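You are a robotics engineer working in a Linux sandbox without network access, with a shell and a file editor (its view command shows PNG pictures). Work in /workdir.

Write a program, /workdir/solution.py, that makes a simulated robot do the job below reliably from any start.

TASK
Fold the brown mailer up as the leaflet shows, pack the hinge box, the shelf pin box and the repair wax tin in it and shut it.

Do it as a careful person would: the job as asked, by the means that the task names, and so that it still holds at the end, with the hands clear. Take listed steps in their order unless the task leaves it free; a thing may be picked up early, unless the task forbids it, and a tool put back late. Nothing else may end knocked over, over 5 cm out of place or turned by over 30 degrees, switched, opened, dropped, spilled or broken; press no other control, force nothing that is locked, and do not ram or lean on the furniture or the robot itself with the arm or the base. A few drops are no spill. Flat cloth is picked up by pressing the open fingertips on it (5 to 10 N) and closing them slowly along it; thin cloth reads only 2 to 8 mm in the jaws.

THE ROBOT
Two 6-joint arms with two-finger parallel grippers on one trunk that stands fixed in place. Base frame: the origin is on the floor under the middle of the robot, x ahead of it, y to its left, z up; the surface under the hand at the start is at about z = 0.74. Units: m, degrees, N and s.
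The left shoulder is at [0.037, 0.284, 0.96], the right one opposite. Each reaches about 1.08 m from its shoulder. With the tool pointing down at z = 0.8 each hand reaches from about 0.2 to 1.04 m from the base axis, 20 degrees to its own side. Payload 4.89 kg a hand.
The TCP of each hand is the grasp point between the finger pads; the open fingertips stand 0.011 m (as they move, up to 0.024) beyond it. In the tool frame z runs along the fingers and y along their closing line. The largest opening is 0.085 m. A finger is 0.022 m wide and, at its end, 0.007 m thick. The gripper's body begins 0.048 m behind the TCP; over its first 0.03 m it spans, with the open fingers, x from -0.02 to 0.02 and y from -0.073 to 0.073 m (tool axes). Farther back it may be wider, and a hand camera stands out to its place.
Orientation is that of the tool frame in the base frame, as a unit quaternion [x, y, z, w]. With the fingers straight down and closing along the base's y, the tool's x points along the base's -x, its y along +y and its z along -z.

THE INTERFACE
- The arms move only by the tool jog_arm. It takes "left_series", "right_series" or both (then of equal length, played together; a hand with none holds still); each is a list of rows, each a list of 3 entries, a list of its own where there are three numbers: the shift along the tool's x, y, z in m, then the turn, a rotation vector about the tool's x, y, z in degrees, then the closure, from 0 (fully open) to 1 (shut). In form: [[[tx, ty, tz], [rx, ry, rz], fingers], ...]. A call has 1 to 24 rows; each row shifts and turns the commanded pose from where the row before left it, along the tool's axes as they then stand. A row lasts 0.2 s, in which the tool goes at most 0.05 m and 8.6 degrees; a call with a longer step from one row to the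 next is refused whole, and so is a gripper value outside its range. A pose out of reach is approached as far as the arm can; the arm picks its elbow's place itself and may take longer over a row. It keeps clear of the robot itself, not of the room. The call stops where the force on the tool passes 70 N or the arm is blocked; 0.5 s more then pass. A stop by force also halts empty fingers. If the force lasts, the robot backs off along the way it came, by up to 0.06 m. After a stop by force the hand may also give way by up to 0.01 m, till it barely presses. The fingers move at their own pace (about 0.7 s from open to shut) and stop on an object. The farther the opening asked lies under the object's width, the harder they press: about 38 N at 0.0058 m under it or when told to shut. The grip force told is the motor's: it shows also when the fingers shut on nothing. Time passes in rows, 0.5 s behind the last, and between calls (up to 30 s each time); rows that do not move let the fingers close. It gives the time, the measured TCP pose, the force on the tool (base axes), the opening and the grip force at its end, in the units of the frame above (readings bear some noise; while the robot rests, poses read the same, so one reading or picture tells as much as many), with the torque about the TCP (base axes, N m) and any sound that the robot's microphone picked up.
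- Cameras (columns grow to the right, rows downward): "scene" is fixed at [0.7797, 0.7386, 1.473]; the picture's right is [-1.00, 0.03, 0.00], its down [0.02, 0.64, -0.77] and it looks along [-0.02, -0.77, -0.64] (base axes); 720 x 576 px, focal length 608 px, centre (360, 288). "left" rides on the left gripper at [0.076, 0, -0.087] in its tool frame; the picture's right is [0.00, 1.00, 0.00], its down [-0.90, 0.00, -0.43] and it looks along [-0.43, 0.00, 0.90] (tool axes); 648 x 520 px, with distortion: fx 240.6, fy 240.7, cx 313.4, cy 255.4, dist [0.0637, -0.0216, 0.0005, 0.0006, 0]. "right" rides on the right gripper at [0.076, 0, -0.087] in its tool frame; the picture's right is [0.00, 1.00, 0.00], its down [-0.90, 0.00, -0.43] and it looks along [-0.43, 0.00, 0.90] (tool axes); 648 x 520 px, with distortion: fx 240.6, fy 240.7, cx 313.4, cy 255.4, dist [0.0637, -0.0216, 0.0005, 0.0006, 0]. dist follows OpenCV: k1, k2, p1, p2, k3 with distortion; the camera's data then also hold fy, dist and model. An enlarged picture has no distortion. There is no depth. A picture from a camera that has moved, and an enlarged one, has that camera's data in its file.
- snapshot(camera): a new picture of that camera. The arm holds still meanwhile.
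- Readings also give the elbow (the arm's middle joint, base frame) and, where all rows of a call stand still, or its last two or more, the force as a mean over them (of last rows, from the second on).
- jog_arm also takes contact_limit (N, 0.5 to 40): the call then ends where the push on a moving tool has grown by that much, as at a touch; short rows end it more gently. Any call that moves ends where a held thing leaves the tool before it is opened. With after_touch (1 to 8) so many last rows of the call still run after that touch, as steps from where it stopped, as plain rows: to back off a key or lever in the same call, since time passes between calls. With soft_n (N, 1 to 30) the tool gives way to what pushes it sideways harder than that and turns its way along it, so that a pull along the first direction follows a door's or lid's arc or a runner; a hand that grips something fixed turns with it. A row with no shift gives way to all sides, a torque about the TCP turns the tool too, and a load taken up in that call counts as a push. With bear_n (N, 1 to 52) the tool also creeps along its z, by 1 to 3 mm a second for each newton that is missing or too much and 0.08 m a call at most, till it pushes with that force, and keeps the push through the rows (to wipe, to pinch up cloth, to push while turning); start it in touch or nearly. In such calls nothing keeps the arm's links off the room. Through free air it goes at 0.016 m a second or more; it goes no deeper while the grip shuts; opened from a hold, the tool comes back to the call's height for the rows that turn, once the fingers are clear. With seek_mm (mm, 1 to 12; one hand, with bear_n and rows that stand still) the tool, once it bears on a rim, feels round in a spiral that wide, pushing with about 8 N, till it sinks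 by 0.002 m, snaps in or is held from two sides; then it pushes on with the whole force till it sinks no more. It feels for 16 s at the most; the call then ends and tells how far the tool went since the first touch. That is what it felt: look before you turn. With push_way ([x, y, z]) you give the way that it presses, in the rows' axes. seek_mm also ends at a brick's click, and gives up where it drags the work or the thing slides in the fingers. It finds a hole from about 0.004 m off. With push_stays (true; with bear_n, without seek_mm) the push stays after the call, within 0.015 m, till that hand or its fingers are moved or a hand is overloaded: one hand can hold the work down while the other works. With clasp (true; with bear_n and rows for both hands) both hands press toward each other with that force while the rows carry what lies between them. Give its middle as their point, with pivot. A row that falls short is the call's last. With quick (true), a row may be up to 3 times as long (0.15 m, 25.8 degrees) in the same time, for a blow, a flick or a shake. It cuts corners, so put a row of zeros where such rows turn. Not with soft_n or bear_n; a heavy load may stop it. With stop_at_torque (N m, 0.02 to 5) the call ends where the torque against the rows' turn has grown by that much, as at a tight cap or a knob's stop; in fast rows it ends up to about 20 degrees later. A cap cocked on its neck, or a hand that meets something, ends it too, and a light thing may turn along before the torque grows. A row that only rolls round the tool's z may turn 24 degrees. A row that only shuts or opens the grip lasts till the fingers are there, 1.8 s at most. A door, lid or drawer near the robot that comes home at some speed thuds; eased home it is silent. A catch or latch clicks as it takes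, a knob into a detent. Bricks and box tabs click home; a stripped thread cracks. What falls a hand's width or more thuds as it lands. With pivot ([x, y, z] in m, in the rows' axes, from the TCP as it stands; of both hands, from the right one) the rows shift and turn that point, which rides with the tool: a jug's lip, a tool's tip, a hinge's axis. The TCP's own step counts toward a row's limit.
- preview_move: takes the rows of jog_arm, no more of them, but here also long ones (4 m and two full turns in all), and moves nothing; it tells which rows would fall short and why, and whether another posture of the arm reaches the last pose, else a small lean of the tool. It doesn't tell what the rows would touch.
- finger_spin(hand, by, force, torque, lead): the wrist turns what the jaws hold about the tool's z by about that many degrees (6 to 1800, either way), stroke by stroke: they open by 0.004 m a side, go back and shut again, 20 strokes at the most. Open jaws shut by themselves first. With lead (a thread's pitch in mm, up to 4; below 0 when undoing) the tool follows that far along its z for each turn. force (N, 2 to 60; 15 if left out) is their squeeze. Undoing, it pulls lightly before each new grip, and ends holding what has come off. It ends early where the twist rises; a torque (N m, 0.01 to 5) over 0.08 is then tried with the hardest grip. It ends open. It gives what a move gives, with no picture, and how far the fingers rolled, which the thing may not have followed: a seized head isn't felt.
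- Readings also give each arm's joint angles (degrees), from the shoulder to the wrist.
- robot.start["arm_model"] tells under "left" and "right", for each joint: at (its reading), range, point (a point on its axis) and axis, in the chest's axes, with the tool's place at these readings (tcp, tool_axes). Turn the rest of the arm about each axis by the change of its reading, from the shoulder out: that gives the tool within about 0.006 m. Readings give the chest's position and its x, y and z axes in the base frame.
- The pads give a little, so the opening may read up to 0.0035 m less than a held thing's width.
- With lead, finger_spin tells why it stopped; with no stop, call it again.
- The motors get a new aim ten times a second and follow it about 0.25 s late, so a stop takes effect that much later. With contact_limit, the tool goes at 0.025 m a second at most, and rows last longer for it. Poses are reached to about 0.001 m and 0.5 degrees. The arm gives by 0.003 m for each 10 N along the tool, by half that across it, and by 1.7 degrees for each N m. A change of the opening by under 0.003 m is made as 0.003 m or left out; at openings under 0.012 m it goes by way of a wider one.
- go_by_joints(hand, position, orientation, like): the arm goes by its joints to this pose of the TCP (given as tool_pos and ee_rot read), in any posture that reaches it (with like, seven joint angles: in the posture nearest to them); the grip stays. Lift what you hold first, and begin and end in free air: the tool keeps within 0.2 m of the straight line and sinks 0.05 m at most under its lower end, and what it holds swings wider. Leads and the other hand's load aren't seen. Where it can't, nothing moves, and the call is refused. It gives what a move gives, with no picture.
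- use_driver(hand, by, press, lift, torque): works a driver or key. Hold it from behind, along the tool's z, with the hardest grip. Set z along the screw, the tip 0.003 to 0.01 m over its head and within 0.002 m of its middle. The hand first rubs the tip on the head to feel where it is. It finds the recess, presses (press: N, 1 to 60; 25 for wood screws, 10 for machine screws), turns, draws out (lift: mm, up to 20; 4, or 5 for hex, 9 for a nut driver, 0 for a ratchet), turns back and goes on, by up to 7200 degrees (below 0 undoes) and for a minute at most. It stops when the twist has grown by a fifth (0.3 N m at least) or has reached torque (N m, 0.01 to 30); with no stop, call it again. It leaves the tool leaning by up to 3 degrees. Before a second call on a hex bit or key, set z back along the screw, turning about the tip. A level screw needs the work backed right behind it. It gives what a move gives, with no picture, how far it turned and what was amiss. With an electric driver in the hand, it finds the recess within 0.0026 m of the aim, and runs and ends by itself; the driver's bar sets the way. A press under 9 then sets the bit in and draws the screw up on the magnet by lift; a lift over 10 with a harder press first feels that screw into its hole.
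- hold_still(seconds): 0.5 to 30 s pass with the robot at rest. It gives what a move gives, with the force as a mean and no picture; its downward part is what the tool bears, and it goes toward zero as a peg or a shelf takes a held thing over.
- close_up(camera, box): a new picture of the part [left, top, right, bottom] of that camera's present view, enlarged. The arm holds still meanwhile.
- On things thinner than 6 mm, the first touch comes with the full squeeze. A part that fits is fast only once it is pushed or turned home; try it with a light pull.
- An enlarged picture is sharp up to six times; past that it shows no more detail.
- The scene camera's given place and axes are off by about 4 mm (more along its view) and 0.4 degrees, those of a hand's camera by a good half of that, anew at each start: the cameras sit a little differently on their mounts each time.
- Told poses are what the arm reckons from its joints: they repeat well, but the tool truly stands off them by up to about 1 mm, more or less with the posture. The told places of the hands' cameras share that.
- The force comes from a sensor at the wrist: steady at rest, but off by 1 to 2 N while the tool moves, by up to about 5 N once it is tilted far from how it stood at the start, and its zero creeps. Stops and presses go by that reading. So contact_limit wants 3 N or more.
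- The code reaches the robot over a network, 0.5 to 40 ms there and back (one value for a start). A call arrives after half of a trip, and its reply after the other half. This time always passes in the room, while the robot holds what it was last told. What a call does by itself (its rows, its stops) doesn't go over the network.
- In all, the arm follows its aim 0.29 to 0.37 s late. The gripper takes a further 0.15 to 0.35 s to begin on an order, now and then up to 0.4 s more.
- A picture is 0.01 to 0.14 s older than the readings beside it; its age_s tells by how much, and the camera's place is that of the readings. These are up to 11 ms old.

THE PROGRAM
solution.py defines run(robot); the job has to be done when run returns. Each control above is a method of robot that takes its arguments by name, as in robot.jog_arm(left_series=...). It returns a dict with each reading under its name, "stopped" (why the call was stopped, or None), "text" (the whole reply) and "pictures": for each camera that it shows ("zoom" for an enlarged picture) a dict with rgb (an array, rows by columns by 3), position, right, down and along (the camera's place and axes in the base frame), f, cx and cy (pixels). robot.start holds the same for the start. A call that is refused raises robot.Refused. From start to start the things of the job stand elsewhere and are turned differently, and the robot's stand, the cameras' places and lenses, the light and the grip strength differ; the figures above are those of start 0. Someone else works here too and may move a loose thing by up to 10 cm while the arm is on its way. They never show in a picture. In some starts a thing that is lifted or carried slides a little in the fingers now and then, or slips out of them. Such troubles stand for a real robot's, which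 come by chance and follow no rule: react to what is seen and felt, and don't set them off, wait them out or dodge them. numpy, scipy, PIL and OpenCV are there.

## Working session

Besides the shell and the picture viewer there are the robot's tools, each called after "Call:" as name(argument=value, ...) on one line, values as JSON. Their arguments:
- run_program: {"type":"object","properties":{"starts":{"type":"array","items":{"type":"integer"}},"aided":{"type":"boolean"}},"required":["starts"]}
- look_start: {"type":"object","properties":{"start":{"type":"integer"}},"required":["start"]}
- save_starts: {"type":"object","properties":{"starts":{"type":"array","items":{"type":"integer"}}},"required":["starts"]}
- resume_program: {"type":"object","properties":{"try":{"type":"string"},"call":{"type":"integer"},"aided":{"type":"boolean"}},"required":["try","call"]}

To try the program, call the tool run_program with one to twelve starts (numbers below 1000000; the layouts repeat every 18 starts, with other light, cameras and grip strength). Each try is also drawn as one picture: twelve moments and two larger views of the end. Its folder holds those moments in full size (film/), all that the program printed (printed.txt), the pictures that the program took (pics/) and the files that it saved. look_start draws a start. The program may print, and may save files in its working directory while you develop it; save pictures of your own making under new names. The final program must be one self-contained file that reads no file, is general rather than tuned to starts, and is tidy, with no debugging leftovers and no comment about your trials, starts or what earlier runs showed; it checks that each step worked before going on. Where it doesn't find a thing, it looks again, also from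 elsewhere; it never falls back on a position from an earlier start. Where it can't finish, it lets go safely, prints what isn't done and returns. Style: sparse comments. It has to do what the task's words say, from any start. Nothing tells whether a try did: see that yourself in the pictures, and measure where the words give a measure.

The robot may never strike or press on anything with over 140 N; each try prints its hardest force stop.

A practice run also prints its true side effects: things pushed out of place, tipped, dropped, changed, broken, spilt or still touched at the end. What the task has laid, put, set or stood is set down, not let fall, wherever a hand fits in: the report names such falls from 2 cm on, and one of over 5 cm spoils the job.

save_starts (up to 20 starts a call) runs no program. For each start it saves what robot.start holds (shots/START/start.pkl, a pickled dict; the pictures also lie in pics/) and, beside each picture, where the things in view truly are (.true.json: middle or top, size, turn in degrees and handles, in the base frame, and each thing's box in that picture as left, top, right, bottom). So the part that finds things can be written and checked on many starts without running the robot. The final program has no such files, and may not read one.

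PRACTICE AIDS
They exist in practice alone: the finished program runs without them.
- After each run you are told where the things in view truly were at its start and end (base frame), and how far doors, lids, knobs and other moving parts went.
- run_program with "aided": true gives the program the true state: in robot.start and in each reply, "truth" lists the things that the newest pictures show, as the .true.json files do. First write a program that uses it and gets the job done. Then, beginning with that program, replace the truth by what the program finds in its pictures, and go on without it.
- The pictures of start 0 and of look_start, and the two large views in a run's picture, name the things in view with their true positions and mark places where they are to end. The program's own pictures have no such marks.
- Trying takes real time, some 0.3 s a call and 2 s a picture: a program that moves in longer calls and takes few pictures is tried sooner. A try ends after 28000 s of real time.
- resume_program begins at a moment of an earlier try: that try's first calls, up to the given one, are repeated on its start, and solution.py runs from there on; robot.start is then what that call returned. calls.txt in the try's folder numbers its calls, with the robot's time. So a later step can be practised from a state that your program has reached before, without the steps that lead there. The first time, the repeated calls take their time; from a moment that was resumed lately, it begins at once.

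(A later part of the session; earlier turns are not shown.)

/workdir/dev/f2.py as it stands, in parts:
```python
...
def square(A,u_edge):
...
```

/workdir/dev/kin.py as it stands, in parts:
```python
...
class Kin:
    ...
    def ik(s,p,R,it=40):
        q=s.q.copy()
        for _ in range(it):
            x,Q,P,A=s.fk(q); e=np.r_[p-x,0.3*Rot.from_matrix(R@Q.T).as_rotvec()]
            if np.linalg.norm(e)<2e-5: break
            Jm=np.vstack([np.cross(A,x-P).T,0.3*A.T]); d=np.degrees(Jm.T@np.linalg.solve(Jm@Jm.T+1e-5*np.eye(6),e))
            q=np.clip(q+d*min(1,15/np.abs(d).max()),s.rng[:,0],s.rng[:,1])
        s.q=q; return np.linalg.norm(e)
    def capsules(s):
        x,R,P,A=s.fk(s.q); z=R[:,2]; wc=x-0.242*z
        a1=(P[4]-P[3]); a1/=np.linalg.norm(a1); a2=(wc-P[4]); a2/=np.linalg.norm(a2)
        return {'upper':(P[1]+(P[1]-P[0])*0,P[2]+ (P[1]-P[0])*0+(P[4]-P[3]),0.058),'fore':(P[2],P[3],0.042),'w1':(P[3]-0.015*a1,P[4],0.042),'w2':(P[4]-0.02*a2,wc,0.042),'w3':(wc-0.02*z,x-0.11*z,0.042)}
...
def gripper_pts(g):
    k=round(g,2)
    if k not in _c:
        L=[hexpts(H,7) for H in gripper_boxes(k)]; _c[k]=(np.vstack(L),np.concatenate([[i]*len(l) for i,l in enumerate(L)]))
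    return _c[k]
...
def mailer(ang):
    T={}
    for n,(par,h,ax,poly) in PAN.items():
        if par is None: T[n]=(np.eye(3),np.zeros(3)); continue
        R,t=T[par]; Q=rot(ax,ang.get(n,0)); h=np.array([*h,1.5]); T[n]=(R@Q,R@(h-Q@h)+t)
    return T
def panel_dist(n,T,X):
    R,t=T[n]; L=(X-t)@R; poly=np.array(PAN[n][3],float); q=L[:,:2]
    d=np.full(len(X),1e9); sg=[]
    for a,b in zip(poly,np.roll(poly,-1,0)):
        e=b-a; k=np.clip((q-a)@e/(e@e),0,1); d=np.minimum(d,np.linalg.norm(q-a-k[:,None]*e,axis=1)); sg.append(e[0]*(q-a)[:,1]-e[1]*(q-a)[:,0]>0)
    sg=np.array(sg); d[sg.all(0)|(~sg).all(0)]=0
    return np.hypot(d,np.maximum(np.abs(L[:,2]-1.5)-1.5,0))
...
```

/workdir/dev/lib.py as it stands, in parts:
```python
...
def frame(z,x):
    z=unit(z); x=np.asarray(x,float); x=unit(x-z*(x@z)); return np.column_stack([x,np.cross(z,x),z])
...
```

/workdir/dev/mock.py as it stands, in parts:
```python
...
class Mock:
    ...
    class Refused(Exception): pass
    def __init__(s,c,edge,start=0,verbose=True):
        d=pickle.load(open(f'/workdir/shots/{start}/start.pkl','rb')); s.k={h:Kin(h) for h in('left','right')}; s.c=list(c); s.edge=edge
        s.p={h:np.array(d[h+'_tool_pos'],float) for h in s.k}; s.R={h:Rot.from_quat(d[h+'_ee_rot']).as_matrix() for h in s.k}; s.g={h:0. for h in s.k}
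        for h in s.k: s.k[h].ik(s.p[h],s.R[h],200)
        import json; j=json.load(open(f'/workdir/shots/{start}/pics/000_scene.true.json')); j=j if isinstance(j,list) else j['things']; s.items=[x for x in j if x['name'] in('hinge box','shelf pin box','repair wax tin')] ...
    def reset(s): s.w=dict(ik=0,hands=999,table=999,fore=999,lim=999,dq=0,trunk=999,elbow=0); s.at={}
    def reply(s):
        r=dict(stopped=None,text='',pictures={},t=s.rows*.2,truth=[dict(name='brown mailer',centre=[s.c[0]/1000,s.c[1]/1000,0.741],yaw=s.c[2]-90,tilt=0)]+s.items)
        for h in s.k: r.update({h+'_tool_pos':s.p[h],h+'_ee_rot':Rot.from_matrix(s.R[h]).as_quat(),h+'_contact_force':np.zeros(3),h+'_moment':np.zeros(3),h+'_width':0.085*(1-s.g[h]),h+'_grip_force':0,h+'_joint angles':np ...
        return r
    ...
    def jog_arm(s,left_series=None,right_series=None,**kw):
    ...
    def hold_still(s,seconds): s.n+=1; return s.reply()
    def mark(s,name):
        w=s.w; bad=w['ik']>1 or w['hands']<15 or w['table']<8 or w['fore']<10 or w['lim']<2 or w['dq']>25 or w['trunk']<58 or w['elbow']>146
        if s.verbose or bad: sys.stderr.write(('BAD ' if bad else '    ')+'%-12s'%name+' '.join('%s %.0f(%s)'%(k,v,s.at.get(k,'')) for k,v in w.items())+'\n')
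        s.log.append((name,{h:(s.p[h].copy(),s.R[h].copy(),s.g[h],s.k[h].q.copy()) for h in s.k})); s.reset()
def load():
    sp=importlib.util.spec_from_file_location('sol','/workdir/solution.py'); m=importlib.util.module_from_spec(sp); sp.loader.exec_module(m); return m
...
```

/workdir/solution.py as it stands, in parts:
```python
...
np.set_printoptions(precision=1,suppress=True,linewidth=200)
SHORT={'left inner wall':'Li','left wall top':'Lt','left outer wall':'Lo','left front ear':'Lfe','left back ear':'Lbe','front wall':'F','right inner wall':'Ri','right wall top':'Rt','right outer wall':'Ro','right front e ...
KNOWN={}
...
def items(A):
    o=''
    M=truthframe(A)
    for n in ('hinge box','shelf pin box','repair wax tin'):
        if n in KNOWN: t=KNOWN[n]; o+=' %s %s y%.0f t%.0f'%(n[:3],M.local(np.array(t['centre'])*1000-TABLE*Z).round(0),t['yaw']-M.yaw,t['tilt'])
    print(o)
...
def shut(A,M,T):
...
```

```bash
cd /workdir/dev; cat > a_core.py <<'E'
"""Folds a roll-end mailer from its flat blank, packs three things in it and shuts it.

Lengths are in mm with z from the table top, angles in degrees. In the mailer's
axes u runs toward the lid, v to the left and w up. Moves are written for the left
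hand and mirrored for the right one.
"""
import itertools
import re

import cv2
import numpy as np
from scipy.optimize import least_squares
from scipy.spatial.transform import Rotation

LEFT, RIGHT = 1, -1
NAME = {LEFT: "left", RIGHT: "right"}
TABLE = 740.0
X, Y, Z = np.eye(3)


class Trouble(Exception):
    pass


def unit(v):
    v = np.asarray(v, float)
    return v / np.linalg.norm(v)


def rot(axis, deg):
    return Rotation.from_rotvec(unit(axis) * np.radians(deg)).as_matrix()


def sin(deg):
    return np.sin(np.radians(deg))


def cos(deg):
    return np.cos(np.radians(deg))


def tool(azimuth, tilt, camera):
    """Tool axes: the wrist leans by tilt toward azimuth, the camera stands toward camera."""
    z = -np.array([sin(tilt) * cos(azimuth), sin(tilt) * sin(azimuth), cos(tilt)])
    x = unit(camera - z * (z @ camera))
    return np.column_stack([x, np.cross(z, x), z])


def reach_of_tips(gap):
    """How far the fingertips stand beyond the TCP at this opening."""
    return 11 + (np.sqrt(57.15 ** 2 - (gap / 2 - 4.9) ** 2) - 43.0) * 13 / 13.9


class Pose:
    """Middle of the fingertips, tool axes and opening."""

    def __init__(self, tip, R, gap=0.0):
        self.tip, self.R, self.gap = np.asarray(tip, float), R, float(gap)

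    @property
    def tcp(self):
        return self.tip - reach_of_tips(self.gap) * self.R[:, 2]

    def shifted(self, by):
        return Pose(self.tip + by, self.R, self.gap)

    def withdrawn(self, by):
        return self.shifted(-by * self.R[:, 2])

    def opened(self, gap):
        return Pose(self.tip, self.R, gap)

    def turn_to(self, other):
        return Rotation.from_matrix(self.R.T @ other.R).as_rotvec()

    def toward(self, other, part):
        R = self.R @ Rotation.from_rotvec(self.turn_to(other) * part).as_matrix()
        return Pose(self.tip + (other.tip - self.tip) * part, R, self.gap + (other.gap - self.gap) * part)


class Frame:
    """Axes of a thing on the table."""

    def __init__(self, x, y, yaw):
        self.x, self.y, self.yaw = x, y, yaw
        self.origin, self.R = np.array([x, y, 0.0]), rot(Z, yaw)

    def point(self, p):
        return self.origin + np.asarray(p, float) @ self.R.T

    def local(self, p):
        return (p - self.origin) @ self.R

    def pose(self, side, tip, R, gap=0.0):
        flip = np.diag([1, side, 1])
        return Pose(self.point(flip @ tip), self.R @ flip @ R @ flip, gap)

    def against(self, side, point, normal, R):
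        """The shut fingertips touching a face at this point."""
        depth = 11 * abs(normal @ R[:, 0]) + 6.5 * abs(normal @ R[:, 1])
        return self.pose(side, point + depth * normal, R)

    def hinged(self, u, w, angle):
        """These axes, swung toward the front about a crease along v."""
        swing, pivot, new = rot(Y, -angle), np.array([u, 0, w]), Frame(self.x, self.y, self.yaw)
        new.origin, new.R = self.point(pivot - swing @ pivot), self.R @ swing
        return new


class Arms:
    def __init__(self, robot):
        self.robot, self.last, self.at, self.clicks = robot, robot.start, {}, 0
        for side in NAME:
            self.at[side] = self.measured(side, min(self.width(side), 85))

    def width(self, side):
        return 1000 * self.last[NAME[side] + "_width"]

    def force(self, side):
        return np.array(self.last[NAME[side] + "_contact_force"])

    def measured(self, side, gap=None):
        gap = self.at[side].gap if gap is None else gap
        R = Rotation.from_quat(self.last[NAME[side] + "_ee_rot"]).as_matrix()
        tcp = 1000 * np.array(self.last[NAME[side] + "_tool_pos"]) - TABLE * Z
        return Pose(tcp + reach_of_tips(gap) * R[:, 2], R, gap)

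    def resync(self, sides):
        for side in sides:
            self.at[side] = self.measured(side)

    def rows(self, plan, step, turn):
        """Cuts {side: poses} into steps that the robot accepts."""
        now = {side: self.at[side] for side in plan}
        path = []
        for i in range(max(map(len, plan.values()))):
            goal = {side: way[min(i, len(way) - 1)] for side, way in plan.items()}
            n = 1
            for side in plan:
                a, b = now[side], goal[side]
                length, angle = np.linalg.norm(b.tip - a.tip), np.linalg.norm(a.turn_to(b))
                n = max(n, length / step, np.degrees(angle) / turn,
                        (length + 24 * angle + abs(b.gap - a.gap) / 3) / 49)
            n = int(np.ceil(n - 1e-6))
            path += [{side: now[side].toward(goal[side], (k + 1) / n) for side in plan} for k in range(n)]
            now = goal
        return path

    def move(self, plan, step=45, turn=8, carrying=False, **options):
        """Runs {side: pose or poses}. True if it ended early, at a touch or as the load was lost."""
        path = self.rows({side: way if isinstance(way, list) else [way] for side, way in plan.items()}, step, turn)
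        while path:
            batch, path = path[:24], path[24:]
            series = {}
            for side in plan:
                rows = series[NAME[side] + "_series"] = []
                for a, knot in zip([self.at] + batch, batch):
                    a, b = a[side], knot[side]
                    rows.append([(a.R.T @ (b.tcp - a.tcp) / 1000).tolist(), np.degrees(a.turn_to(b)).tolist(),
                                 float(np.clip(1 - b.gap / 85, 0, 1))])
            self.last = self.robot.jog_arm(**series, **options)
            text, stopped = self.last["text"], self.last["stopped"]
            self.clicks += sum(line.count("click") for line in text.splitlines() if "heard" in line)
            if not stopped and "out of reach" not in text:
                self.at.update(batch[-1])
                continue
            found = re.search(r"row (\d+)", stopped or text)
            row = int(np.clip(int(found.group(1)), 1, len(batch))) if found else len(batch)
            self.at.update(batch[row - 1])
            self.resync(plan)
            if not stopped:
                raise Trouble("a pose was out of reach")
            if "as was asked" in stopped or (carrying and "left the tool" in stopped):
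                return True
            if "left the tool" not in stopped:
                raise Trouble(stopped)
            rest = batch[min(row, len(batch) - 1):] + path
            path = self.rows({side: [knot[side] for knot in rest] for side in plan}, 45, 8)
        return False

    def bear(self, side, newtons):
        """Presses straight down and keeps pressing while the other hand works."""
        at = self.at[side]
        self.move({side: [at] * 6}, bear_n=newtons, push_stays=True, push_way=(at.R.T @ -Z).tolist())
        self.at[side] = self.measured(side).shifted(-self.force(side)[2] / 2.2 * Z)

    def wait(self, seconds):
        self.last = self.robot.hold_still(seconds=seconds)
E
cat > d_job.py <<'E'


def wall_touch(box, side, end, angle, r, v, R, clear=0):
    """Fingertips on the outside of the back (end 1) or front (end -1) wall."""
    along, normal = np.array([end * cos(angle), 0, sin(angle)]), np.array([end * sin(angle), 0, -cos(angle)])
    return box.against(side, (end * 54, v, 1.5) + r * along + (1.5 + clear) * normal, normal, R)


def ear_touch(box, side, end, angle):
    along, normal = np.array([-end * sin(angle), cos(angle), 0]), np.array([end * cos(angle), sin(angle), 0])
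    R = tool(90 + end * np.interp(angle, [40, 140], [0, 15]), 52, -X)
    return box.against(side, (end * 54, 90, 19) + 33 * along + 1.5 * normal, normal, R)


def side_touch(box, side, angle, u, r, R):
    along, normal = np.array([0, cos(angle), sin(angle)]), np.array([0, sin(angle), -cos(angle)])
    return box.against(side, (u, 93, 1.5) + r * along + 1.5 * normal, normal, R)


def roll_pose(box, side, angle, shut=False):
    """One finger rolls the inner wall over while the other comes down outside the outer wall."""
    hinge, r = ((93, 68.5), 52) if angle <= 90 else ((86, 68.5), 45)
    tilt = np.interp(angle, [0, 25, 45, 70, 90, 110, 135, 180], [55, 55, 48, 35, 27, 20, 13, 0])
    depth = 1.5 + max(0, 7 * cos(tilt + angle)) * (angle < 90)
    inner = hinge + r * np.array([-sin(angle), cos(angle)]) + depth * np.array([cos(angle), sin(angle)])
    outer = np.interp(angle, [90, 115, 160], [106, 97, 96])
    gap = 0 if shut else 75 if angle < 90 else (outer - inner[0]) / cos(tilt)
    return box.pose(side, (-8, *(inner + gap / 2 * np.array([cos(tilt), -sin(tilt)]))), tool(90, tilt, -X), gap)


def straddle(box, side, inner, outer, w, tilt=0):
    return box.pose(side, (-8, (inner + outer) / 2, w), tool(90, tilt, -X), outer - inner)


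def lid_frame(box, angle):
    return box.hinged(54, 68.5, angle)


def tuck_frame(box, lid, tuck):
    return lid_frame(box, lid).hinged(54, 173.5, tuck)


class Job:
    def __init__(self, robot):
        self.arms = Arms(robot)
        self.eyes = Eyes(self.arms)

    @property
    def box(self):
        return self.eyes.box

    def angle(self, *names):
        return min(self.eyes.angles[name] for name in names)

    def park(self, sides=NAME):
        self.arms.move({s: [self.box.pose(s, (-40, 230, 150), tool(90, 30, -X))] * 2 for s in sides})
        self.arms.resync(sides)

    def retreat(self):
        """Lets go and lifts both hands clear."""
        arms = self.arms
        for side in NAME:
            at, width = arms.measured(side), arms.width(side)
            at = at.opened(min(85, width + 10) if width > 1.5 else 0)
            away = at.withdrawn(50).shifted(15 * Z)
            arms.move({side: [at, at, away, away.shifted(max(0, 200 - away.tip[2]) * Z)]}, step=25)
        self.park()

    def insist(self, what, act, done, tries=3):
        for attempt in range(tries):
            if done():
                return
            try:
                act(attempt)
                self.park()
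            except Trouble as trouble:
                print(f"{what}: {trouble}")
                self.retreat()
            self.eyes.look(what)
        if not done():
            raise Trouble(f"could not {what}")

    def slide_blank(self, overhang):
        """Drags the blank square to the table's edge, its front overhanging so that a finger gets under."""
        def drag(attempt):
            way = self.plan_drag(overhang)
            grip = (15, 140) if abs(self.box.yaw) > 15 and self.eyes.angles["back"] < 20 else (25, 195)

            def press(frame, side, w):
                at = frame.pose(side, (*grip, w), np.eye(3))
                return Frame(*at.tip[:2], 0).against(side, w * Z, Z, tool(120, 18, -X))
            self.arms.move({s: [press(way[0], s, 120), press(way[0], s, 14), press(way[0], s, 6)] for s in NAME})
            self.arms.move({s: press(way[0], s, -2) for s in NAME}, step=3)
            plan = {s: [press(frame, s, -2) for frame in way] for s in NAME}
            for poses in plan.values():
                lag = poses[-1].tip - poses[-4].tip
                poses.append(poses[-1].shifted(lag * min(1, 4 / max(np.linalg.norm(lag), 1e-6))))
            self.arms.move(plan, step=12)
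            self.arms.move({s: [self.arms.at[s].shifted(w * Z) for w in (8, 90)] for s in NAME})

        def placed():
            return abs(self.box.x - self.eyes.edge - overhang) < 3 and abs(self.box.yaw) < 1.5 and self.has_room()
        self.insist("bring the blank to the table's edge", drag, placed, tries=6)

    def has_room(self):
        return -75 < self.box.y < 145

    def plan_drag(self, overhang):
        box = self.box
        y = box.y if self.eyes.angles["back"] > 20 else self.eyes.target_y()
        start, goal = np.array([box.x, box.y, box.yaw]), np.array([self.eyes.edge + overhang, y, 0])
        return [Frame(*(start + (goal - start) * k)) for k in np.linspace(0, 1, 13)]

    def back_wall(self, attempt):
        """Tips the blank over the edge to get under the lid, then creases the wall well past upright."""
        arms, box, pusher = self.arms, self.box, self.near
        holder, flat, steep, push = -pusher, tool(165, 66, -Z), tool(150, 45, -Z), tool(40, 30, -Y)
        scoop = tool(93, 50, Z) @ rot(Z, -20)

        def hold(u, w, R):
            return box.against(holder, (u, 20, w), Z, R)

        def wall(angle, r=55, v=20, R=push, clear=0):
            return wall_touch(box, pusher, 1, angle, r, v, R, clear)
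        standing = self.angle("back")
        if standing < 45:
            arms.move({holder: [box.pose(holder, (-100, 30, 90), steep), hold(-100, 12, steep)],
                       pusher: [box.pose(pusher, (255, 105, w), scoop) for w in (120, 14)]})
            arms.move({holder: hold(-100, -14 - 3 * attempt, steep)}, step=5)
            arms.move({pusher: box.pose(pusher, (250, 62, 14), scoop)}, step=20)
            arms.move({holder: [hold(-100, 20, steep), hold(-12, 22, flat), hold(-12, 10, flat)]}, step=25)
            arms.bear(holder, 30)
            arms.move({pusher: [box.pose(pusher, (54 + 199 * cos(a), np.interp(a, [65, 100], [62, 45]), 199 * sin(a)), scoop)
                                for a in range(10, 121, 5)]})
            self.eyes.note("lid over")
            arms.move({pusher: [wall(125, 170, 30), wall(125)]}, step=15)
        else:
            arms.move({holder: [box.pose(holder, (-140, 40, 60), steep), hold(-12, 22, flat), hold(-12, 10, flat)],
                       pusher: [box.pose(pusher, (100, 200, 120), tool(90, 50, Z)),
                                wall(standing - 15, v=100, R=tool(60, 55, Z), clear=10),
                                wall(standing - 10, v=60, R=tool(60, 55, Z), clear=5)]})
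            arms.bear(holder, 30)
            arms.move({pusher: [wall(100, v=60, R=tool(60, 55, Z)), wall(125)]}, step=15)
        for angle in (147, 153, 158, 162 + 3 * attempt):
            arms.move({pusher: [wall(angle)] * 10}, step=3)
        arms.wait(8)
        self.eyes.note("back creased")
        arms.move({pusher: wall(125)}, step=5)
        arms.move({pusher: [wall(100, v=60, R=tool(60, 55, Z)), wall(75, v=100, R=tool(60, 55, Z)),
                            box.pose(pusher, (100, 200, 120), tool(90, 50, Z))]}, step=15)
        arms.move({holder: [arms.measured(holder).shifted(15 * Z), box.pose(holder, (-60, 40, 45), flat),
                            box.pose(holder, (-140, 40, 60), steep), box.pose(holder, (-120, 120, 130), tool(130, 35, -X))]})

    def front_wall(self, attempt):
        arms, box, pusher = self.arms, self.box, self.near
        holder, hold, push = -pusher, tool(92, 55, -X), tool(150, 45, -Z)

        def wall(angle):
            return wall_touch(box, pusher, -1, angle, 55, 40, push)
        arms.move({holder: [box.pose(holder, (10, 210, 120), hold), box.pose(holder, (27, 110, 50), hold),
                            box.against(holder, (27, 74, 12), Z, hold), box.against(holder, (27, 70, 8), Z, hold)],
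                   pusher: [box.pose(pusher, p, push) for p in ((-142, 70, 90), (-142, 50, -28), (-110, 40, -28))]})
        arms.bear(holder, 30)
        self.eyes.note("front held")
        arms.move({pusher: [wall(a) for a in range(0, 136, 9)]}, step=12)
        for angle in (147, 153, 160 + 4 * attempt):
            arms.move({pusher: [wall(angle)] * 10}, step=3)
        arms.wait(8)
        self.eyes.note("front creased")
        arms.move({pusher: [wall(a) for a in range(140, 60, -10)] + [box.pose(pusher, (-110, 60, 120), tool(170, 30, -X))]},
                  step=20)
        arms.move({holder: [arms.measured(holder).shifted(10 * Z), box.pose(holder, (20, 190, 110), hold)]})

    def hold_floor(self, side):
        box, R = self.box, tool(180, 8, -X)
        self.arms.move({side: [box.pose(side, (-25, 45, 130), R), box.pose(side, (-3, 30, 60), R),
                               box.against(side, (3, 30, 22), Z, R), box.against(side, (3, 30, 12), Z, R)]})
        self.arms.bear(side, 25)

    def unhold(self, side):
        self.arms.move({side: [self.arms.measured(side).shifted(w * Z) for w in (12, 100)]})

    def ears(self, side, attempt):
        arms, box, R = self.arms, self.box, tool(90, 52, -X)
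        self.hold_floor(-side)
        for end, name in ((-1, "front"), (1, "back")):
            standing = self.angle(f"{NAME[side]} {name} ear")
            if standing > 72:
                continue
            arms.move({side: [box.pose(side, (end * 112, v, w), R) for v, w in ((185, 70), (150, 25), (118, 19))]
                       + [ear_touch(box, side, end, -10)]})
            arms.move({side: [ear_touch(box, side, end, a) for a in np.linspace(0, 160 + 4 * attempt, 17)]})
            arms.wait(3)
            self.eyes.note("ear")
            arms.move({side: [ear_touch(box, side, end, a) for a in range(150, 69, -20)] + [box.pose(side, (0, 185, 70), R)]})
        self.unhold(-side)

    def right_walls(self, attempt):
        """Folding the ears leans the walls outward, so they are pushed upright again."""
        arms, box, side = self.arms, self.box, -self.near
        self.hold_floor(-side)
        for end, name, R, via in ((1, "back", tool(55, 55, Z), (110, 150, 45)), (-1, "front", tool(140, 50, -Z), (-100, 130, 50))):
            if self.angle(name) < 90:
                way = [box.pose(side, (20 + 40 * end, 200, 90), tool(90 - 20 * end, 48, -X)), box.pose(side, via, R),
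                       wall_touch(box, side, end, min(80, self.angle(name)), 45, 68, R, 12)]
                arms.move({side: way})
                arms.move({side: [wall_touch(box, side, end, 93 + 4 * attempt, 45, 68, R)] * 2}, step=5)
                arms.move({side: way[::-1]})
        self.unhold(-side)

    def outer_wall(self, side, attempt):
        """Lifts the side wall by its overhanging corner, so that it stays half up."""
        arms, box, R = self.arms, self.box, tool(150, 50, -Z)
        self.hold_floor(-side)
        arms.move({side: [box.pose(side, (-20, 200, 100), tool(110, 40, -X))]
                   + [box.pose(side, p, R) for p in ((-78, 140, 70), (-78, 140, -30), (-46, 140, -32))]})
        arms.move({side: [side_touch(box, side, a, -46, 52, R) for a in np.linspace(0, 85, 14)]}, step=8)
        self.eyes.note("outer wall")
        arms.move({side: [side_touch(box, side, a, -46, 52, R) for a in (60, 40)]
                   + [box.pose(side, (-75, 150, 40), R), box.pose(side, (-60, 230, 110), tool(110, 40, -X))]}, step=25)
        self.unhold(-side)

    def roll_sides(self, attempt):
        """Both hands raise the outer walls, roll the inner ones over the ears and pinch the tabs home."""
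        arms, box, R = self.arms, self.box, tool(90, 55, -X)
        arms.move({s: [box.pose(s, (-8, 260, 130), R), box.pose(s, (-8, 250, 45), R)]
                   + [side_touch(box, s, a, -8, 115, R) for a in (22, *range(28, 91, 6))]
                   + [roll_pose(box, s, a, shut=True) for a in (5, 15, 25)] for s in NAME})
        arms.move({s: roll_pose(box, s, 25) for s in NAME}, step=4)
        arms.move({s: [roll_pose(box, s, a) for a in range(30, 151, 5)] for s in NAME})
        self.eyes.note("rolled")
        arms.move({s: [straddle(box, s, 58, 96, 22, 3), straddle(box, s, 62, 96, 12, -5)] for s in NAME}, step=5)
        arms.move({s: [straddle(box, s, inner, 95, 12, tilt) for inner, tilt in ((68, -5), (74, -2), (80, 1), (86, 3))
                       for _ in range(4)] for s in NAME}, step=5)
        arms.move({s: [straddle(box, s, 89.5, 89.5, 12, 2)] * 3 for s in NAME})
        self.eyes.note("pinched")
        inward = Frame(max(self.eyes.edge + 75, 690), box.y, 0)
        arms.move({s: [straddle(frame, s, 89.5, 89.5, w) for frame, w in ((box, 15), (inward, 15), (inward, 12))]
                   for s in NAME}, step=15)
        self.eyes.box = inward
        arms.move({s: [straddle(inward, s, 74, 105, 13)] * 3 + [straddle(inward, s, 74, 105, 110)] for s in NAME})

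    def pack(self, name, attempt):
        arms, box, item = self.arms, self.box, self.eyes.items[name]
        side = LEFT if item.y > box.y else RIGHT
        width, (u, v), lean = ITEMS[name][1], *self.slot(name)
        yaw = 0 if name == TIN else (item.yaw + 90) % 180 - 90
        spot, R, grip = Frame(item.x, item.y, yaw), tool(180, 7, -X), width - 3

        def above(w, gap):
            return spot.pose(LEFT, (0, 0, w), R, gap)
        arms.move({side: [above(130, width + 26), above(32, width + 26)]})
        arms.move({side: above(5, width + 26)}, step=8)
        arms.move({side: [above(5, width + 6)] + [above(5, grip)] * 3})
        self.eyes.note("gripped")
        tipped = rot(X, lean) @ R

        def inside(w, gap=grip):
            return box.pose(LEFT, (u, v, 7.5 + width / 2 * abs(sin(lean))), tipped, gap).withdrawn(w)
        arms.move({side: [above(40, grip), above(125, grip), box.pose(side, (-30, 150, 125), R, grip),
                          inside(125).shifted(box.R @ (-12, 0, 0)), inside(85), inside(30)]}, carrying=True)
        arms.move({side: inside(0)}, step=5, contact_limit=5)
        self.eyes.note("lowered")
        down = arms.at[side]
        arms.move({side: [down.opened(width + 6)] * 4 + [down.opened(width + 6).withdrawn(40)]}, step=12)
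        arms.move({side: [inside(125, width + 6).shifted(box.R @ (-12, 0, 0)), box.pose(side, (-40, 150, 140), R, width + 6)]})

    def slot(self, name):
        return {HINGES: ((-1, 50), 24), TIN: ((-20, -47), -22), PINS: ((5, 0), 0)}[name]

    def fold_tuck(self, attempt):
        arms, box, holder, folder = self.arms, self.box, RIGHT, LEFT
        lid, R = lid_frame(box, LID_LEAN), tool(90, 50, Z)

        def touch(angle, clear=0):
            tuck = tuck_frame(box, LID_LEAN, angle)
            return box.against(folder, box.local(tuck.point((55.5 + clear, 15, 219.5))), box.R.T @ tuck.R @ X,
                               tool(np.interp(angle, [0, 90], [65, 100]), 50, -X))
        way = [box.pose(holder, (40, 210, 220), tool(90, 45, Z - X), 40), lid.pose(holder, (54, 160, 218), R, 40),
               lid.pose(holder, (54, 70, 143), R, 36), lid.pose(holder, (54, 58, 133), R, 30)]
        arms.move({holder: way[:3], folder: [box.pose(folder, (40, 210, 240), tool(90, 45, -X)),
                                             box.pose(folder, (110, 120, 250), tool(70, 50, -X)), touch(0, 25)]})
        arms.move({holder: [way[3]] + [way[3].opened(0)] * 3}, step=15)
        arms.move({folder: [touch(a) for a in range(0, 126 + 10 * attempt, 5)]})
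        self.eyes.note("tuck")
        arms.move({folder: [touch(a) for a in range(110, 49, -20)] + [touch(50, 30), box.pose(folder, (10, 190, 240), tool(90, 45, -X))]})
        arms.move({holder: [way[3]] * 3 + way[::-1]})

    def fold_wings(self, attempt):
        """Turns both wings in with a pinch, then squeezes them against the lid so that they stay square."""
        arms, box, R = self.arms, self.box, tool(90, 55, -Z)
        lid = lid_frame(box, LID_LEAN)

        def pinch(side, angle, gap=0):
            return lid.pose(side, (54 - 30 * sin(angle), 82 + 30 * cos(angle), 122), tool(90 + angle, 55, -Z), gap)

        def fork(side, angle):
            front = 54 - 38 * sin(angle) + 1.5 * cos(angle)
            return lid.pose(side, ((front + 57) / 2, 88.3 + 38 * cos(angle) + 1.5 * sin(angle), 120), R, 57 - front)
        arms.move({s: [box.pose(s, (30, 210, 200), tool(90, 45, -X), 30), pinch(s, 0, 30).withdrawn(60)] for s in NAME})
        arms.move({s: [pinch(s, 0, 30)] + [pinch(s, 0)] * 3 for s in NAME}, step=25)
        arms.move({s: [pinch(s, a) for a in (*range(5, 91, 5), *range(80, 39, -10))] for s in NAME})
        arms.move({s: [pinch(s, 42, 24)] * 3 + [pinch(s, 42, 24).withdrawn(50)] for s in NAME}, step=25)
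        self.eyes.note("wings half")
        arms.move({s: [lid.pose(s, (20, 170, 160), tool(105, 55, -Z), 24), fork(s, 25)] for s in NAME})
        arms.move({s: [fork(s, a) for a in (*range(35, 96, 5), *range(100, 163, 4))] for s in NAME})
        arms.wait(3)
        self.eyes.note("wings")
        arms.move({s: [fork(s, a) for a in range(150, 69, -10)]
                   + [lid.pose(s, (35, 160, 160), R, 40), box.pose(s, (-10, 220, 190), tool(90, 35, -X), 30)] for s in NAME})

    def shut_lid(self, attempt):
        """One hand holds the rim; the other pinches lid and tuck flap together and steers the flap in."""
        arms, box, holder, closer = self.arms, self.box, RIGHT, LEFT
        R = tool(90, 18, Y)
        arms.move({holder: [box.pose(holder, (-10, 170, 140), tool(90, 25, Y - X)), box.pose(holder, (-10, 99, 95), R),
                            box.pose(holder, (-10, 97, 80), R)]}, step=30)
        arms.bear(holder, 20)

        def push(angle, r, tilt, gap, clear=0):
            """The rear finger on the lid."""
            finger = box.local(lid_frame(box, angle).point((55.5 + clear, 0, 68.5 + r)))
            return box.pose(closer, finger - gap / 2 * np.array([cos(tilt), 0, -sin(tilt)]), tool(0, tilt, Y), gap)

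        def vee(lid, tuck):
            half = tuck / 2
            return tuck_frame(box, lid, half).pose(closer, (54 - 28 * sin(half) + 1.5 * cos(half), 0, 173.5),
                                                   tool(0, 90, Y), 56 * cos(half) + 3 * sin(half))
        arms.move({closer: [box.pose(closer, (0, 130, 240), tool(90, 15, Y - X), 85), push(LID_LEAN, 166, 0, 85, 10)]})
        arms.move({closer: push(LID_LEAN, 91, 0, 85, 10)}, step=20)
        arms.move({closer: [push(a, 91, np.interp(a, [-6, 46], [0, 11]), 85) for a in range(-6, 47, 4)]})
        arms.move({closer: [vee(46, 66)] * 3}, step=4)
        arms.move({closer: [vee(46, t) for t in np.linspace(66, 115, 10)] + [vee(46, 115)] * 3})
        self.eyes.note("vee")
        arms.move({closer: [vee(a, 115) for a in range(48, 69, 2)]})
        self.eyes.note("entered")
        arms.move({closer: [push(68, 77, -35, 45), push(69, 77, -35, 64)] + [push(a, 77, -35, 64) for a in range(71, 93, 3)]
                   + [push(92, 77, -35, 64)] * 3}, step=6)
        arms.move({closer: [push(80, 77, -35, 64), push(70, 77, -35, 70, 25)]}, step=8)
        arms.move({holder: [arms.measured(holder).shifted(w * Z) for w in (10, 50)]})

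    def run(self):
        eyes, angle = self.eyes, self.angle
        eyes.survey()
        self.park()
        eyes.look("begin")
        self.slide_blank(32)
        self.near = LEFT if self.box.y > 0 else RIGHT
        self.insist("raise the back wall", self.back_wall, lambda: angle("back") > 82)
        self.insist("raise the front wall", self.front_wall, lambda: angle("front") > 82)
        for side in NAME:
            self.insist(f"fold the {NAME[side]} ears in", lambda n: self.ears(side, n),
                        lambda: angle(f"{NAME[side]} front ear", f"{NAME[side]} back ear") > 72)
        self.insist("stand the walls upright", self.right_walls, lambda: angle("back", "front") > 87)
        self.slide_blank(22)
        for side in NAME:
            self.insist(f"raise the {NAME[side]} wall", lambda n: self.outer_wall(side, n), lambda: angle(f"{NAME[side]} outer") > 27)
        self.insist("lock the side walls", self.roll_sides, lambda: angle("left outer", "right outer") > 84 and angle("left inner", "right inner") > 80, tries=1)
        for name in ITEMS:
            self.insist(f"pack the {name}", lambda n: self.pack(name, n), lambda: eyes.packed(name))
        self.insist("fold the tuck flap", self.fold_tuck, lambda: angle("tuck") > 45, tries=1)
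        self.insist("fold the wings in", self.fold_wings, lambda: angle("left wing", "right wing") > 75, tries=1)
        self.insist("shut the lid", self.shut_lid, lambda: angle("lid") > 86, tries=1)


def run(robot):
    job = Job(robot)
    try:
        job.run()
        print("The mailer is folded, packed and shut.")
    except Trouble as trouble:
        print(f"Not done: {trouble}.")
E
cat > c_truth.py <<'E'


HINGES, TIN, PINS = "hinge box", "repair wax tin", "shelf pin box"
ITEMS = {HINGES: (85, 42, 19), TIN: (49, 49, 17), PINS: (60, 38, 17)}
LID_LEAN = -6
import json,pickle,collections
np.set_printoptions(precision=1,suppress=True,linewidth=200)
def pname(n): return n[13:].replace(' wall top',' top').replace(' wall','').replace('lid wing','wing').replace(' flap','')
def short(n): return {'front':'F','back':'B','lid':'lid','tuck':'T'}.get(n) or n[0].upper()+''.join(w[0] for w in n.split()[1:])
EDGES=[583,585,635,585,635,580,575,583,627,592,633,578,583,585,578,578,635,575]
class Eyes:
    def __init__(s,arms):
        s.arms=arms; s.angles=collections.defaultdict(float); s.items={}; s.n=0; s.T=collections.defaultdict(float); s.TI={}; s.mock=type(arms.robot).__name__=='Mock'; s.prev={}
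        s.read(arms.last); s.box=s.true; s.items=dict(s.TI); s.edge=s.find_edge()
    def find_edge(s):
        if s.mock: return s.arms.robot.edge
        C=[(694,-69),(765,59),(748,-52),(765,82),(761,145),(756,64),(752,25),(767,144),(759,26),(730,34),(750,65),(730,19),(761,-34),(763,-30),(766,-57),(745,177),(804,219),(752,131)]
        k=np.argmin([np.hypot(x-s.true.x,y-s.true.y) for x,y in C]); s.k=k
        return EDGES[k]
    def target_y(s):
        if s.mock: return s.arms.robot.y
        return [-30,20,0,20,130,85,20,90,30,55,70,20,0,-20,0,120,110,50][s.k]
    def read(s,r):
        for t in r.get('truth',[]):
            n=t['name']
            if n=='brown mailer': s.true=Frame(t['centre'][0]*1000,t['centre'][1]*1000,(t['yaw']+270)%360-180); s.tilt=t['tilt']
            elif n in ITEMS: s.TI[n]=Frame(t['centre'][0]*1000,t['centre'][1]*1000,t['yaw']); s.TI[n].z=t['centre'][2]*1000-740; s.TI[n].tilt=t['tilt']
            elif 'now' in t: s.T[pname(n)]=t['now']
    def line(s,tag):
        b=s.true; d=s.box.local(b.origin)
        o='%s: M(%.0f,%.0f,%.1f) d(%.0f,%.0f,%.0f)'%(tag,b.x,b.y,b.yaw,d[0],d[1],b.yaw-s.box.yaw)+(' tilt%.0f'%s.tilt if s.tilt>1.5 else '')
        for n,a in sorted(s.T.items()):
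            if abs(a-s.prev.get(n,0))>=2: o+=' %s=%.0f'%(short(n),a); s.prev[n]=a
        for n,f in s.TI.items():
            p=s.prev.get(n)
            if p is not None and np.hypot(f.x-p.x,f.y-p.y)>2: o+=' %s%s y%.0f t%.0f'%(n[:3],np.r_[b.local(f.origin)[:2],f.z].round().astype(int),f.yaw-b.yaw,f.tilt)
            s.prev[n]=f
        return o
    def note(s,tag):
        A=s.arms
        if s.mock: return A.robot.mark(tag)
        s.read(A.last); o='   '+s.line(tag)
        for side in NAME:
            if np.linalg.norm(A.force(side))>3: o+=' %sF%s'%(NAME[side][0],np.round(A.force(side)).astype(int))
            if 1<A.width(side)<84: o+=' %sw%.1f/%.0fN'%(NAME[side][0],A.width(side),A.last[NAME[side]+'_grip_force'])
        print(o+(' clicks %d'%A.clicks if A.clicks else '')); A.clicks=0
    def shots(s,tag,cams=('left','right')):
        R=[s.arms.robot.snapshot(camera=c) for c in cams]
        for r in R: s.read(r)
        pickle.dump(dict(tag=tag,pics={c:r['pictures'][c] for c,r in zip(cams,R)},last={k:v for k,v in s.arms.last.items() if k not in('pictures','truth')},box=(s.true.x,s.true.y,s.true.yaw),angles=dict(s.T),items={n:(f.x,f.y,f.z,f.yaw,f.tilt) for n,f in s.TI.items()}),open('look%02d.pkl'%s.n,'wb')); s.n+=1
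    def survey(s):
        S=Frame(760,30,0)
        for tip,R in (((-130,170,250),tool(180,20,-X)),((-20,190,250),tool(90,20,-Y)),((-40,170,230),tool(90,15,Y))):
            s.arms.move({h:[S.pose(h,tip,R,85)]*3 for h in NAME})
            if s.mock: s.arms.robot.mark('survey')
            else: s.shots('survey')
    def look(s,tag):
        if s.mock: return s.arms.robot.looked(s,tag)
        s.shots(tag); print('[%d] t%.0f '%(s.n-1,s.arms.last['t'])+s.line(tag)); s.box=s.true; s.items=dict(s.TI); s.angles=collections.defaultdict(float,s.T)
    def packed(s,name):
        p=s.box.local(s.items[name].origin); return abs(p[0])<50 and abs(p[1])<84
E
cat > b.sh <<'E'
#!/bin/bash
cd /workdir/dev; cat "$@" > ../solution.py; python3 -m py_compile ../solution.py
E
python3 - <<'E'
s=open('/workdir/dev/mock.py').read()
s=s[:s.index("def load():")]+'''    def looked(s,E,tag):
        s.mark('look '+tag[:22]); F=type(E.box); A=E.angles
        if 'bring' in tag: E.box=F(s.edge+(22 if A['back'] else 32),s.y,0)
        if 'back wall' in tag: A['back']=88
        if 'front wall' in tag: A['front']=86
        for h in('left','right'):
            if h+' ears' in tag: A[h+' front ear']=A[h+' back ear']=90
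            if 'raise the '+h in tag: A[h+' outer']=38
            if 'lock' in tag: A[h+' outer']=A[h+' inner']=90
            if 'wings' in tag: A[h+' wing']=90
        if 'upright' in tag: A['back']=A['front']=91
        if 'pack the' in tag: E.items[tag[9:]]=E.box
        if 'tuck' in tag: A['tuck']=60
        if 'shut' in tag: A['lid']=90
def load():
    sp=importlib.util.spec_from_file_location('sol','/workdir/solution.py'); m=importlib.util.module_from_spec(sp); sp.loader.exec_module(m); return m
if __name__=='__main__':
    m=load()
    for a in sys.argv[1:]:
        edge,y,start,*v=map(int,a.split(',')); sys.stderr.write('--- edge %d y %d\\n'%(edge,y))
        R=Mock(edge,y,start,verbose=bool(v)); m.run(R); R.mark('end'); sys.stderr.write('calls %d rows %d\\n'%(R.n,R.rows))
'''
s=s.replace("def __init__(s,c,edge,start=0,verbose=True):","def __init__(s,edge,y,start=0,verbose=True):").replace("s.c=list(c); s.edge=edge","s.y=y; s.edge=edge")
s=s.replace("j=json.load(open(f'/workdir/shots/{start}/pics/000_scene.true.json')); j=j if isinstance(j,list) else j['things']; s.items=[x for x in j if x['name'] in('hinge box','shelf pin box','repair wax tin')];","import glob; s.items=[x for f in glob.glob(f'/workdir/shots/{start}/pics/*.true.json') for x in (lambda j:j if isinstance(j,list) else j['things'])(json.load(open(f)))];")
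s=s.replace("truth=[dict(name='brown mailer',centre=[s.c[0]/1000,s.c[1]/1000,0.741],yaw=s.c[2]-90,tilt=0)]+s.items","truth=s.items")
s=s.replace("+' '.join('%s %.0f(%s)'%(k,v,s.at.get(k,'')) for k,v in w.items())","+' '+' '.join('%s %.0f(%s)'%(k,v,s.at.get(k,'')) for k,v in w.items() if s.verbose or B[k])")
s=s.replace("bad=w['ik']>1 or w['hands']<15 or w['table']<8 or w['fore']<10 or w['lim']<2 or w['dq']>25 or w['trunk']<58 or w['elbow']>146","B=dict(ik=w['ik']>1,hands=w['hands']<15,table=w['table']<8,fore=w['fore']<10,lim=w['lim']<2,dq=w['dq']>25,trunk=w['trunk']<58,elbow=w['elbow']>146); bad=any(B.values())")
open('/workdir/dev/mock.py','w').write(s)
E
./b.sh a_core.py c_truth.py d_job.py; time python3 mock.py 575,-30,0 635,130,4 2>&1 | cut -c1-200
```

```text
--- edge 575 y -30
BAD survey       ik 535(3r) lim 0(3lj5)
BAD look begin   ik 929(5l) lim 0(5lj5) dq 176(5l)
BAD look bring the blank to the ik 898(6r) dq 181(6r)
BAD front held   elbow 146(27r)
BAD outer wall   elbow 147(85r)
BAD look raise the right wall elbow 148(87r)
BAD pinched      hands 13(94gg)
calls 153 rows 1394
--- edge 635 y 130
BAD survey       ik 535(3r) lim 0(3lj5)
BAD look begin   ik 928(5r) lim 0(5lj5) dq 175(5r)
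BAD look bring the blank to the ik 933(6l) lim 0(6lj5) dq 175(6l)
BAD lid over     ik 186(12l) lim 0(12lj2)
BAD front held   elbow 148(28l)
BAD pinched      hands 13(95gg)
calls 154 rows 1412
The mailer is folded, packed and shut.
The mailer is folded, packed and shut.
real	0m18.113s
user	0m17.909s
sys	0m0.157s
```

```bash
cd /workdir/dev; python3 - <<'E'
s=open('c_truth.py').read()
s=s.replace("(((-130,170,250),tool(180,20,-X)),((-20,190,250),tool(90,20,-Y)),((-40,170,230),tool(90,15,Y)))","(((-20,190,250),tool(90,20,-Y)),((-130,170,250),tool(180,20,-X)),((-40,170,230),tool(90,15,Y)))")
open('c_truth.py','w').write(s)
E
./b.sh a_core.py c_truth.py d_job.py
cat > grid.py <<'E'
import sys,mock,numpy as np
m=mock.load()
def stage(edge,y,over,fn,near=1,late=False,verbose=False):
    R=mock.Mock(edge,y,0,verbose=verbose); J=m.Job(R); J.eyes.box=m.Frame(max(edge+75,690) if late else edge+over,y,0); J.near=near; J.park(); R.reset()
    R.mark=lambda n:None
    fn(J); J.park(); w=R.w
    B=dict(ik=w['ik']>1,hands=w['hands']<15,table=w['table']<8,fore=w['fore']<10,lim=w['lim']<8,dq=w['dq']>25,trunk=w['trunk']<58,elbow=w['elbow']>144)
    return ' '.join('%s %.0f(%s)'%(k,v,R.at.get(k,'')) for k,v in w.items() if B[k] or verbose) or 'ok'
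if __name__=='__main__':
    for name,over,fn in (('back',32,lambda J:J.back_wall(0)),('front',32,lambda J:J.front_wall(0))):
        for edge in (570,640):
            for y in (-70,0,70,140): print(name,edge,y,'pusher left:',stage(edge,y,over,fn))
E
python3 grid.py
```

```text
back 570 -70 pusher left: elbow 149(16r)
back 570 0 pusher left: ok
back 570 70 pusher left: ok
back 570 140 pusher left: ok
back 640 -70 pusher left: ok
back 640 0 pusher left: ok
back 640 70 pusher left: ok
back 640 140 pusher left: ok
front 570 -70 pusher left: ok
front 570 0 pusher left: elbow 144(2l)
front 570 70 pusher left: trunk 57(2l) elbow 151(2l)
front 570 140 pusher left: lim 6(2lj2) trunk 51(2l) elbow 158(2l)
front 640 -70 pusher left: ok
front 640 0 pusher left: ok
front 640 70 pusher left: ok
front 640 140 pusher left: elbow 148(2l)
```

```bash
cd /workdir/dev; cat > g1.py <<'E'
from grid import *
for edge in (570,640): print('front',edge,-140,stage(edge,-140,32,lambda J:J.front_wall(0)))
for name,over,fn in (('ears',38,lambda J:J.ears(1,0)),('right',38,lambda J:(setattr(J,'near',-1),J.right_walls(0))),('outer',22,lambda J:J.outer_wall(1,0)),('roll',22,lambda J:J.roll_sides(0))):
    for edge in (570,640):
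        print(name,edge,[(y,stage(edge,y,over,fn)) for y in ((-140,-70,0,70,140) if name!='roll' else (140,))])
E
python3 g1.py
```

```text
front 570 -140 ok
front 640 -140 ok
ears 570 [(-140, 'ok'), (-70, 'ok'), (0, 'ok'), (70, 'ok'), (140, 'ok')]
ears 640 [(-140, 'ok'), (-70, 'ok'), (0, 'ok'), (70, 'ok'), (140, 'ok')]
right 570 [(-140, 'table 0(4l)'), (-70, 'table 0(4l)'), (0, 'table 0(4l) elbow 146(7l)'), (70, 'table 0(4l) elbow 151(7l)'), (140, 'table 0(4l) elbow 155(7l)')]
right 640 [(-140, 'table 0(4l)'), (-70, 'table 0(4l)'), (0, 'table 0(4l)'), (70, 'table 0(4l)'), (140, 'table 0(4l)')]
outer 570 [(-140, 'ok'), (-70, 'ok'), (0, 'elbow 146(6l)'), (70, 'elbow 151(6l)'), (140, 'trunk 57(4l) elbow 155(4l)')]
outer 640 [(-140, 'ok'), (-70, 'ok'), (0, 'ok'), (70, 'ok'), (140, 'ok')]
roll 570 [(140, 'hands 13(6gg)')]
roll 640 [(140, 'hands 13(6gg)')]
```

```bash
cd /workdir/dev; cat > g2.py <<'E'
import mock,numpy as np,itertools
from kin import *
m=mock.load(); X,Y,Z=np.eye(3)
box=m.Frame(592,140,0); k=Kin('left'); G,idx=gripper_pts(1.0); pad=np.isin(idx,(0,5)); link=np.isin(idx,(1,6))
ang0=dict(F=92,B=92,lid=-8,Lfe=90,Lbe=90,Rfe=90,Rbe=90)
def ev(az,tilt,roll,u0):
    R=m.tool(az,tilt,-Z)@m.rot(Z,roll); p=box.pose(1,(-40,230,150),m.tool(90,30,-X)); k.q=k.at.copy(); k.ik((p.tcp+740*Z)/1000,p.R,200)
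    poses=[(0,box.pose(1,(u0,140,70),R)),(0,box.pose(1,(u0,140,-30),R)),(8,box.pose(1,(-46,140,-32),R))]+[(a,m.side_touch(box,1,a,-46,52,R)) for a in (0,20,40,60,85)]
    el=0;tr=999;cl=999;tb=999;A=[];tip0=999
    for i,(a,b) in enumerate(poses):
        for t in np.linspace(0,1,5)[1:]:
            q=p.toward(b,t); e=k.ik((q.tcp+740*Z)/1000,q.R)
        if e>1e-3: return None
        p=b; el=max(el,k.q[2]); caps=k.capsules(); Q=np.vstack([np.linspace(a_,b_,4) for n,(a_,b_,r) in caps.items() if n!='upper'])
        tr=min(tr,np.hypot(np.maximum(Q[:,0]-0.16,0),np.maximum(Q[:,2]-0.8,0)).min()*1000)
        P=box.local(G@b.R.T+b.tcp)
        tb=min(tb,np.hypot(np.maximum(-22-P[:,0],0),np.maximum(P[:,2],0)).min())
        if i==1: T=mailer(ang0); tip0=min(panel_dist(n,T,P).min() for n in('Lo','Li','F')); continue
        if i<2: continue
        for aa in np.arange(110,-1,-2.):
            T=mailer({**ang0,'Lo':aa})
            if panel_dist('Lo',T,P[pad|link]).min()<1.0: break
        A.append(int(aa)); T=mailer({**ang0,'Lo':aa}); cl=min(cl,min(panel_dist(n,T,P[~(pad|link)]).min() for n in('Lo','Li','Lt','F','Lfe')))
    return 'elbow %.0f trunk %.0f body %.0f table %.0f down %.0f'%(el,tr,cl,tb,tip0),A
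for az,tilt,roll,u0 in [(150,50,0,-78)]+[(az,t,r,-76) for az,t in ((135,50),(135,58),(125,55),(125,62)) for r in (0,-30,-60,30)]: print(az,tilt,roll,ev(az,tilt,roll,u0))
E
python3 g2.py
```

```text
150 50 0 ('elbow 156 trunk 57 body 2 table 14 down 24', [0, 16, 30, 44, 60, 86])
135 50 0 ('elbow 154 trunk 80 body 0 table 14 down 22', [0, 16, 28, 42, 60, 86])
135 50 -30 ('elbow 154 trunk 80 body 0 table 13 down 24', [0, 18, 32, 42, 60, 86])
135 50 -60 ('elbow 154 trunk 79 body 0 table 14 down 22', [8, 22, 30, 42, 60, 86])
135 50 30 ('elbow 154 trunk 80 body 0 table 18 down 23', [6, 18, 28, 42, 60, 86])
135 58 0 ('elbow 155 trunk 46 body 0 table 15 down 23', [0, 12, 24, 40, 60, 86])
135 58 -30 ('elbow 155 trunk 46 body 3 table 14 down 25', [0, 12, 28, 42, 60, 86])
135 58 -60 ('elbow 155 trunk 46 body 2 table 15 down 23', [0, 16, 26, 40, 60, 86])
135 58 30 ('elbow 155 trunk 47 body 0 table 18 down 24', [2, 14, 26, 40, 60, 86])
125 55 0 ('elbow 151 trunk 90 body 0 table 15 down 19', [0, 14, 26, 40, 60, 86])
125 55 -30 ('elbow 151 trunk 90 body 0 table 13 down 18', [0, 16, 28, 40, 60, 86])
125 55 -60 ('elbow 151 trunk 90 body 0 table 14 down 22', [6, 18, 26, 40, 60, 84])
125 55 30 ('elbow 151 trunk 90 body 0 table 16 down 18', [2, 16, 26, 40, 60, 86])
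125 62 0 ('elbow 152 trunk 67 body 0 table 15 down 20', [0, 10, 22, 40, 60, 86])
125 62 -30 ('elbow 152 trunk 67 body 0 table 13 down 21', [0, 10, 24, 40, 60, 86])
125 62 -60 ('elbow 152 trunk 67 body 2 table 13 down 23', [0, 12, 24, 40, 60, 84])
125 62 30 ('elbow 152 trunk 67 body 0 table 16 down 19', [0, 12, 24, 40, 60, 86])
```

```bash
cd /workdir/dev; cat > x1.py <<'E'

def run(robot):
    A=Arms(robot)
    def pv(poses):
        rows=[]; a=A.at[LEFT]
        for b in poses:
            rows.append([(a.R.T@(b.tcp-a.tcp)/1000).tolist(),np.degrees(a.turn_to(b)).tolist(),1.0]); a=b
        t=robot.preview_move(left_series=rows)['text']
        if 'every row' in t: return 'ok'
        return 'r'+','.join(re.findall(r'row (\d+):',t))+'/'+','.join(re.findall(r'short by ([\d.]+)',t))
    for name,az,tilt in (('outer',150,50),('outer',135,50),('outer',125,55),('outer',125,48),('outer',150,42),('right',140,50),('right',120,50),('front',150,45)):
        R=tool(az,tilt,-Z); o=[]
        for y in (0,40,80,120,160):
            b=Frame(570+(22 if name=='outer' else 32),y,0)
            P={'outer':((-78,140,70),(-78,140,-30),(-46,140,-32)),'right':((-100,130,50),(-80,68,45)),'front':((-142,70,90),(-142,50,-28))}[name]
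            o.append(pv([b.pose(1,(-40,230,150),tool(90,30,-X))]+[b.pose(1,p,R) for p in P]))
        print(name,az,tilt,o)
E
./b.sh a_core.py x1.py
```

```text
(no output)
```

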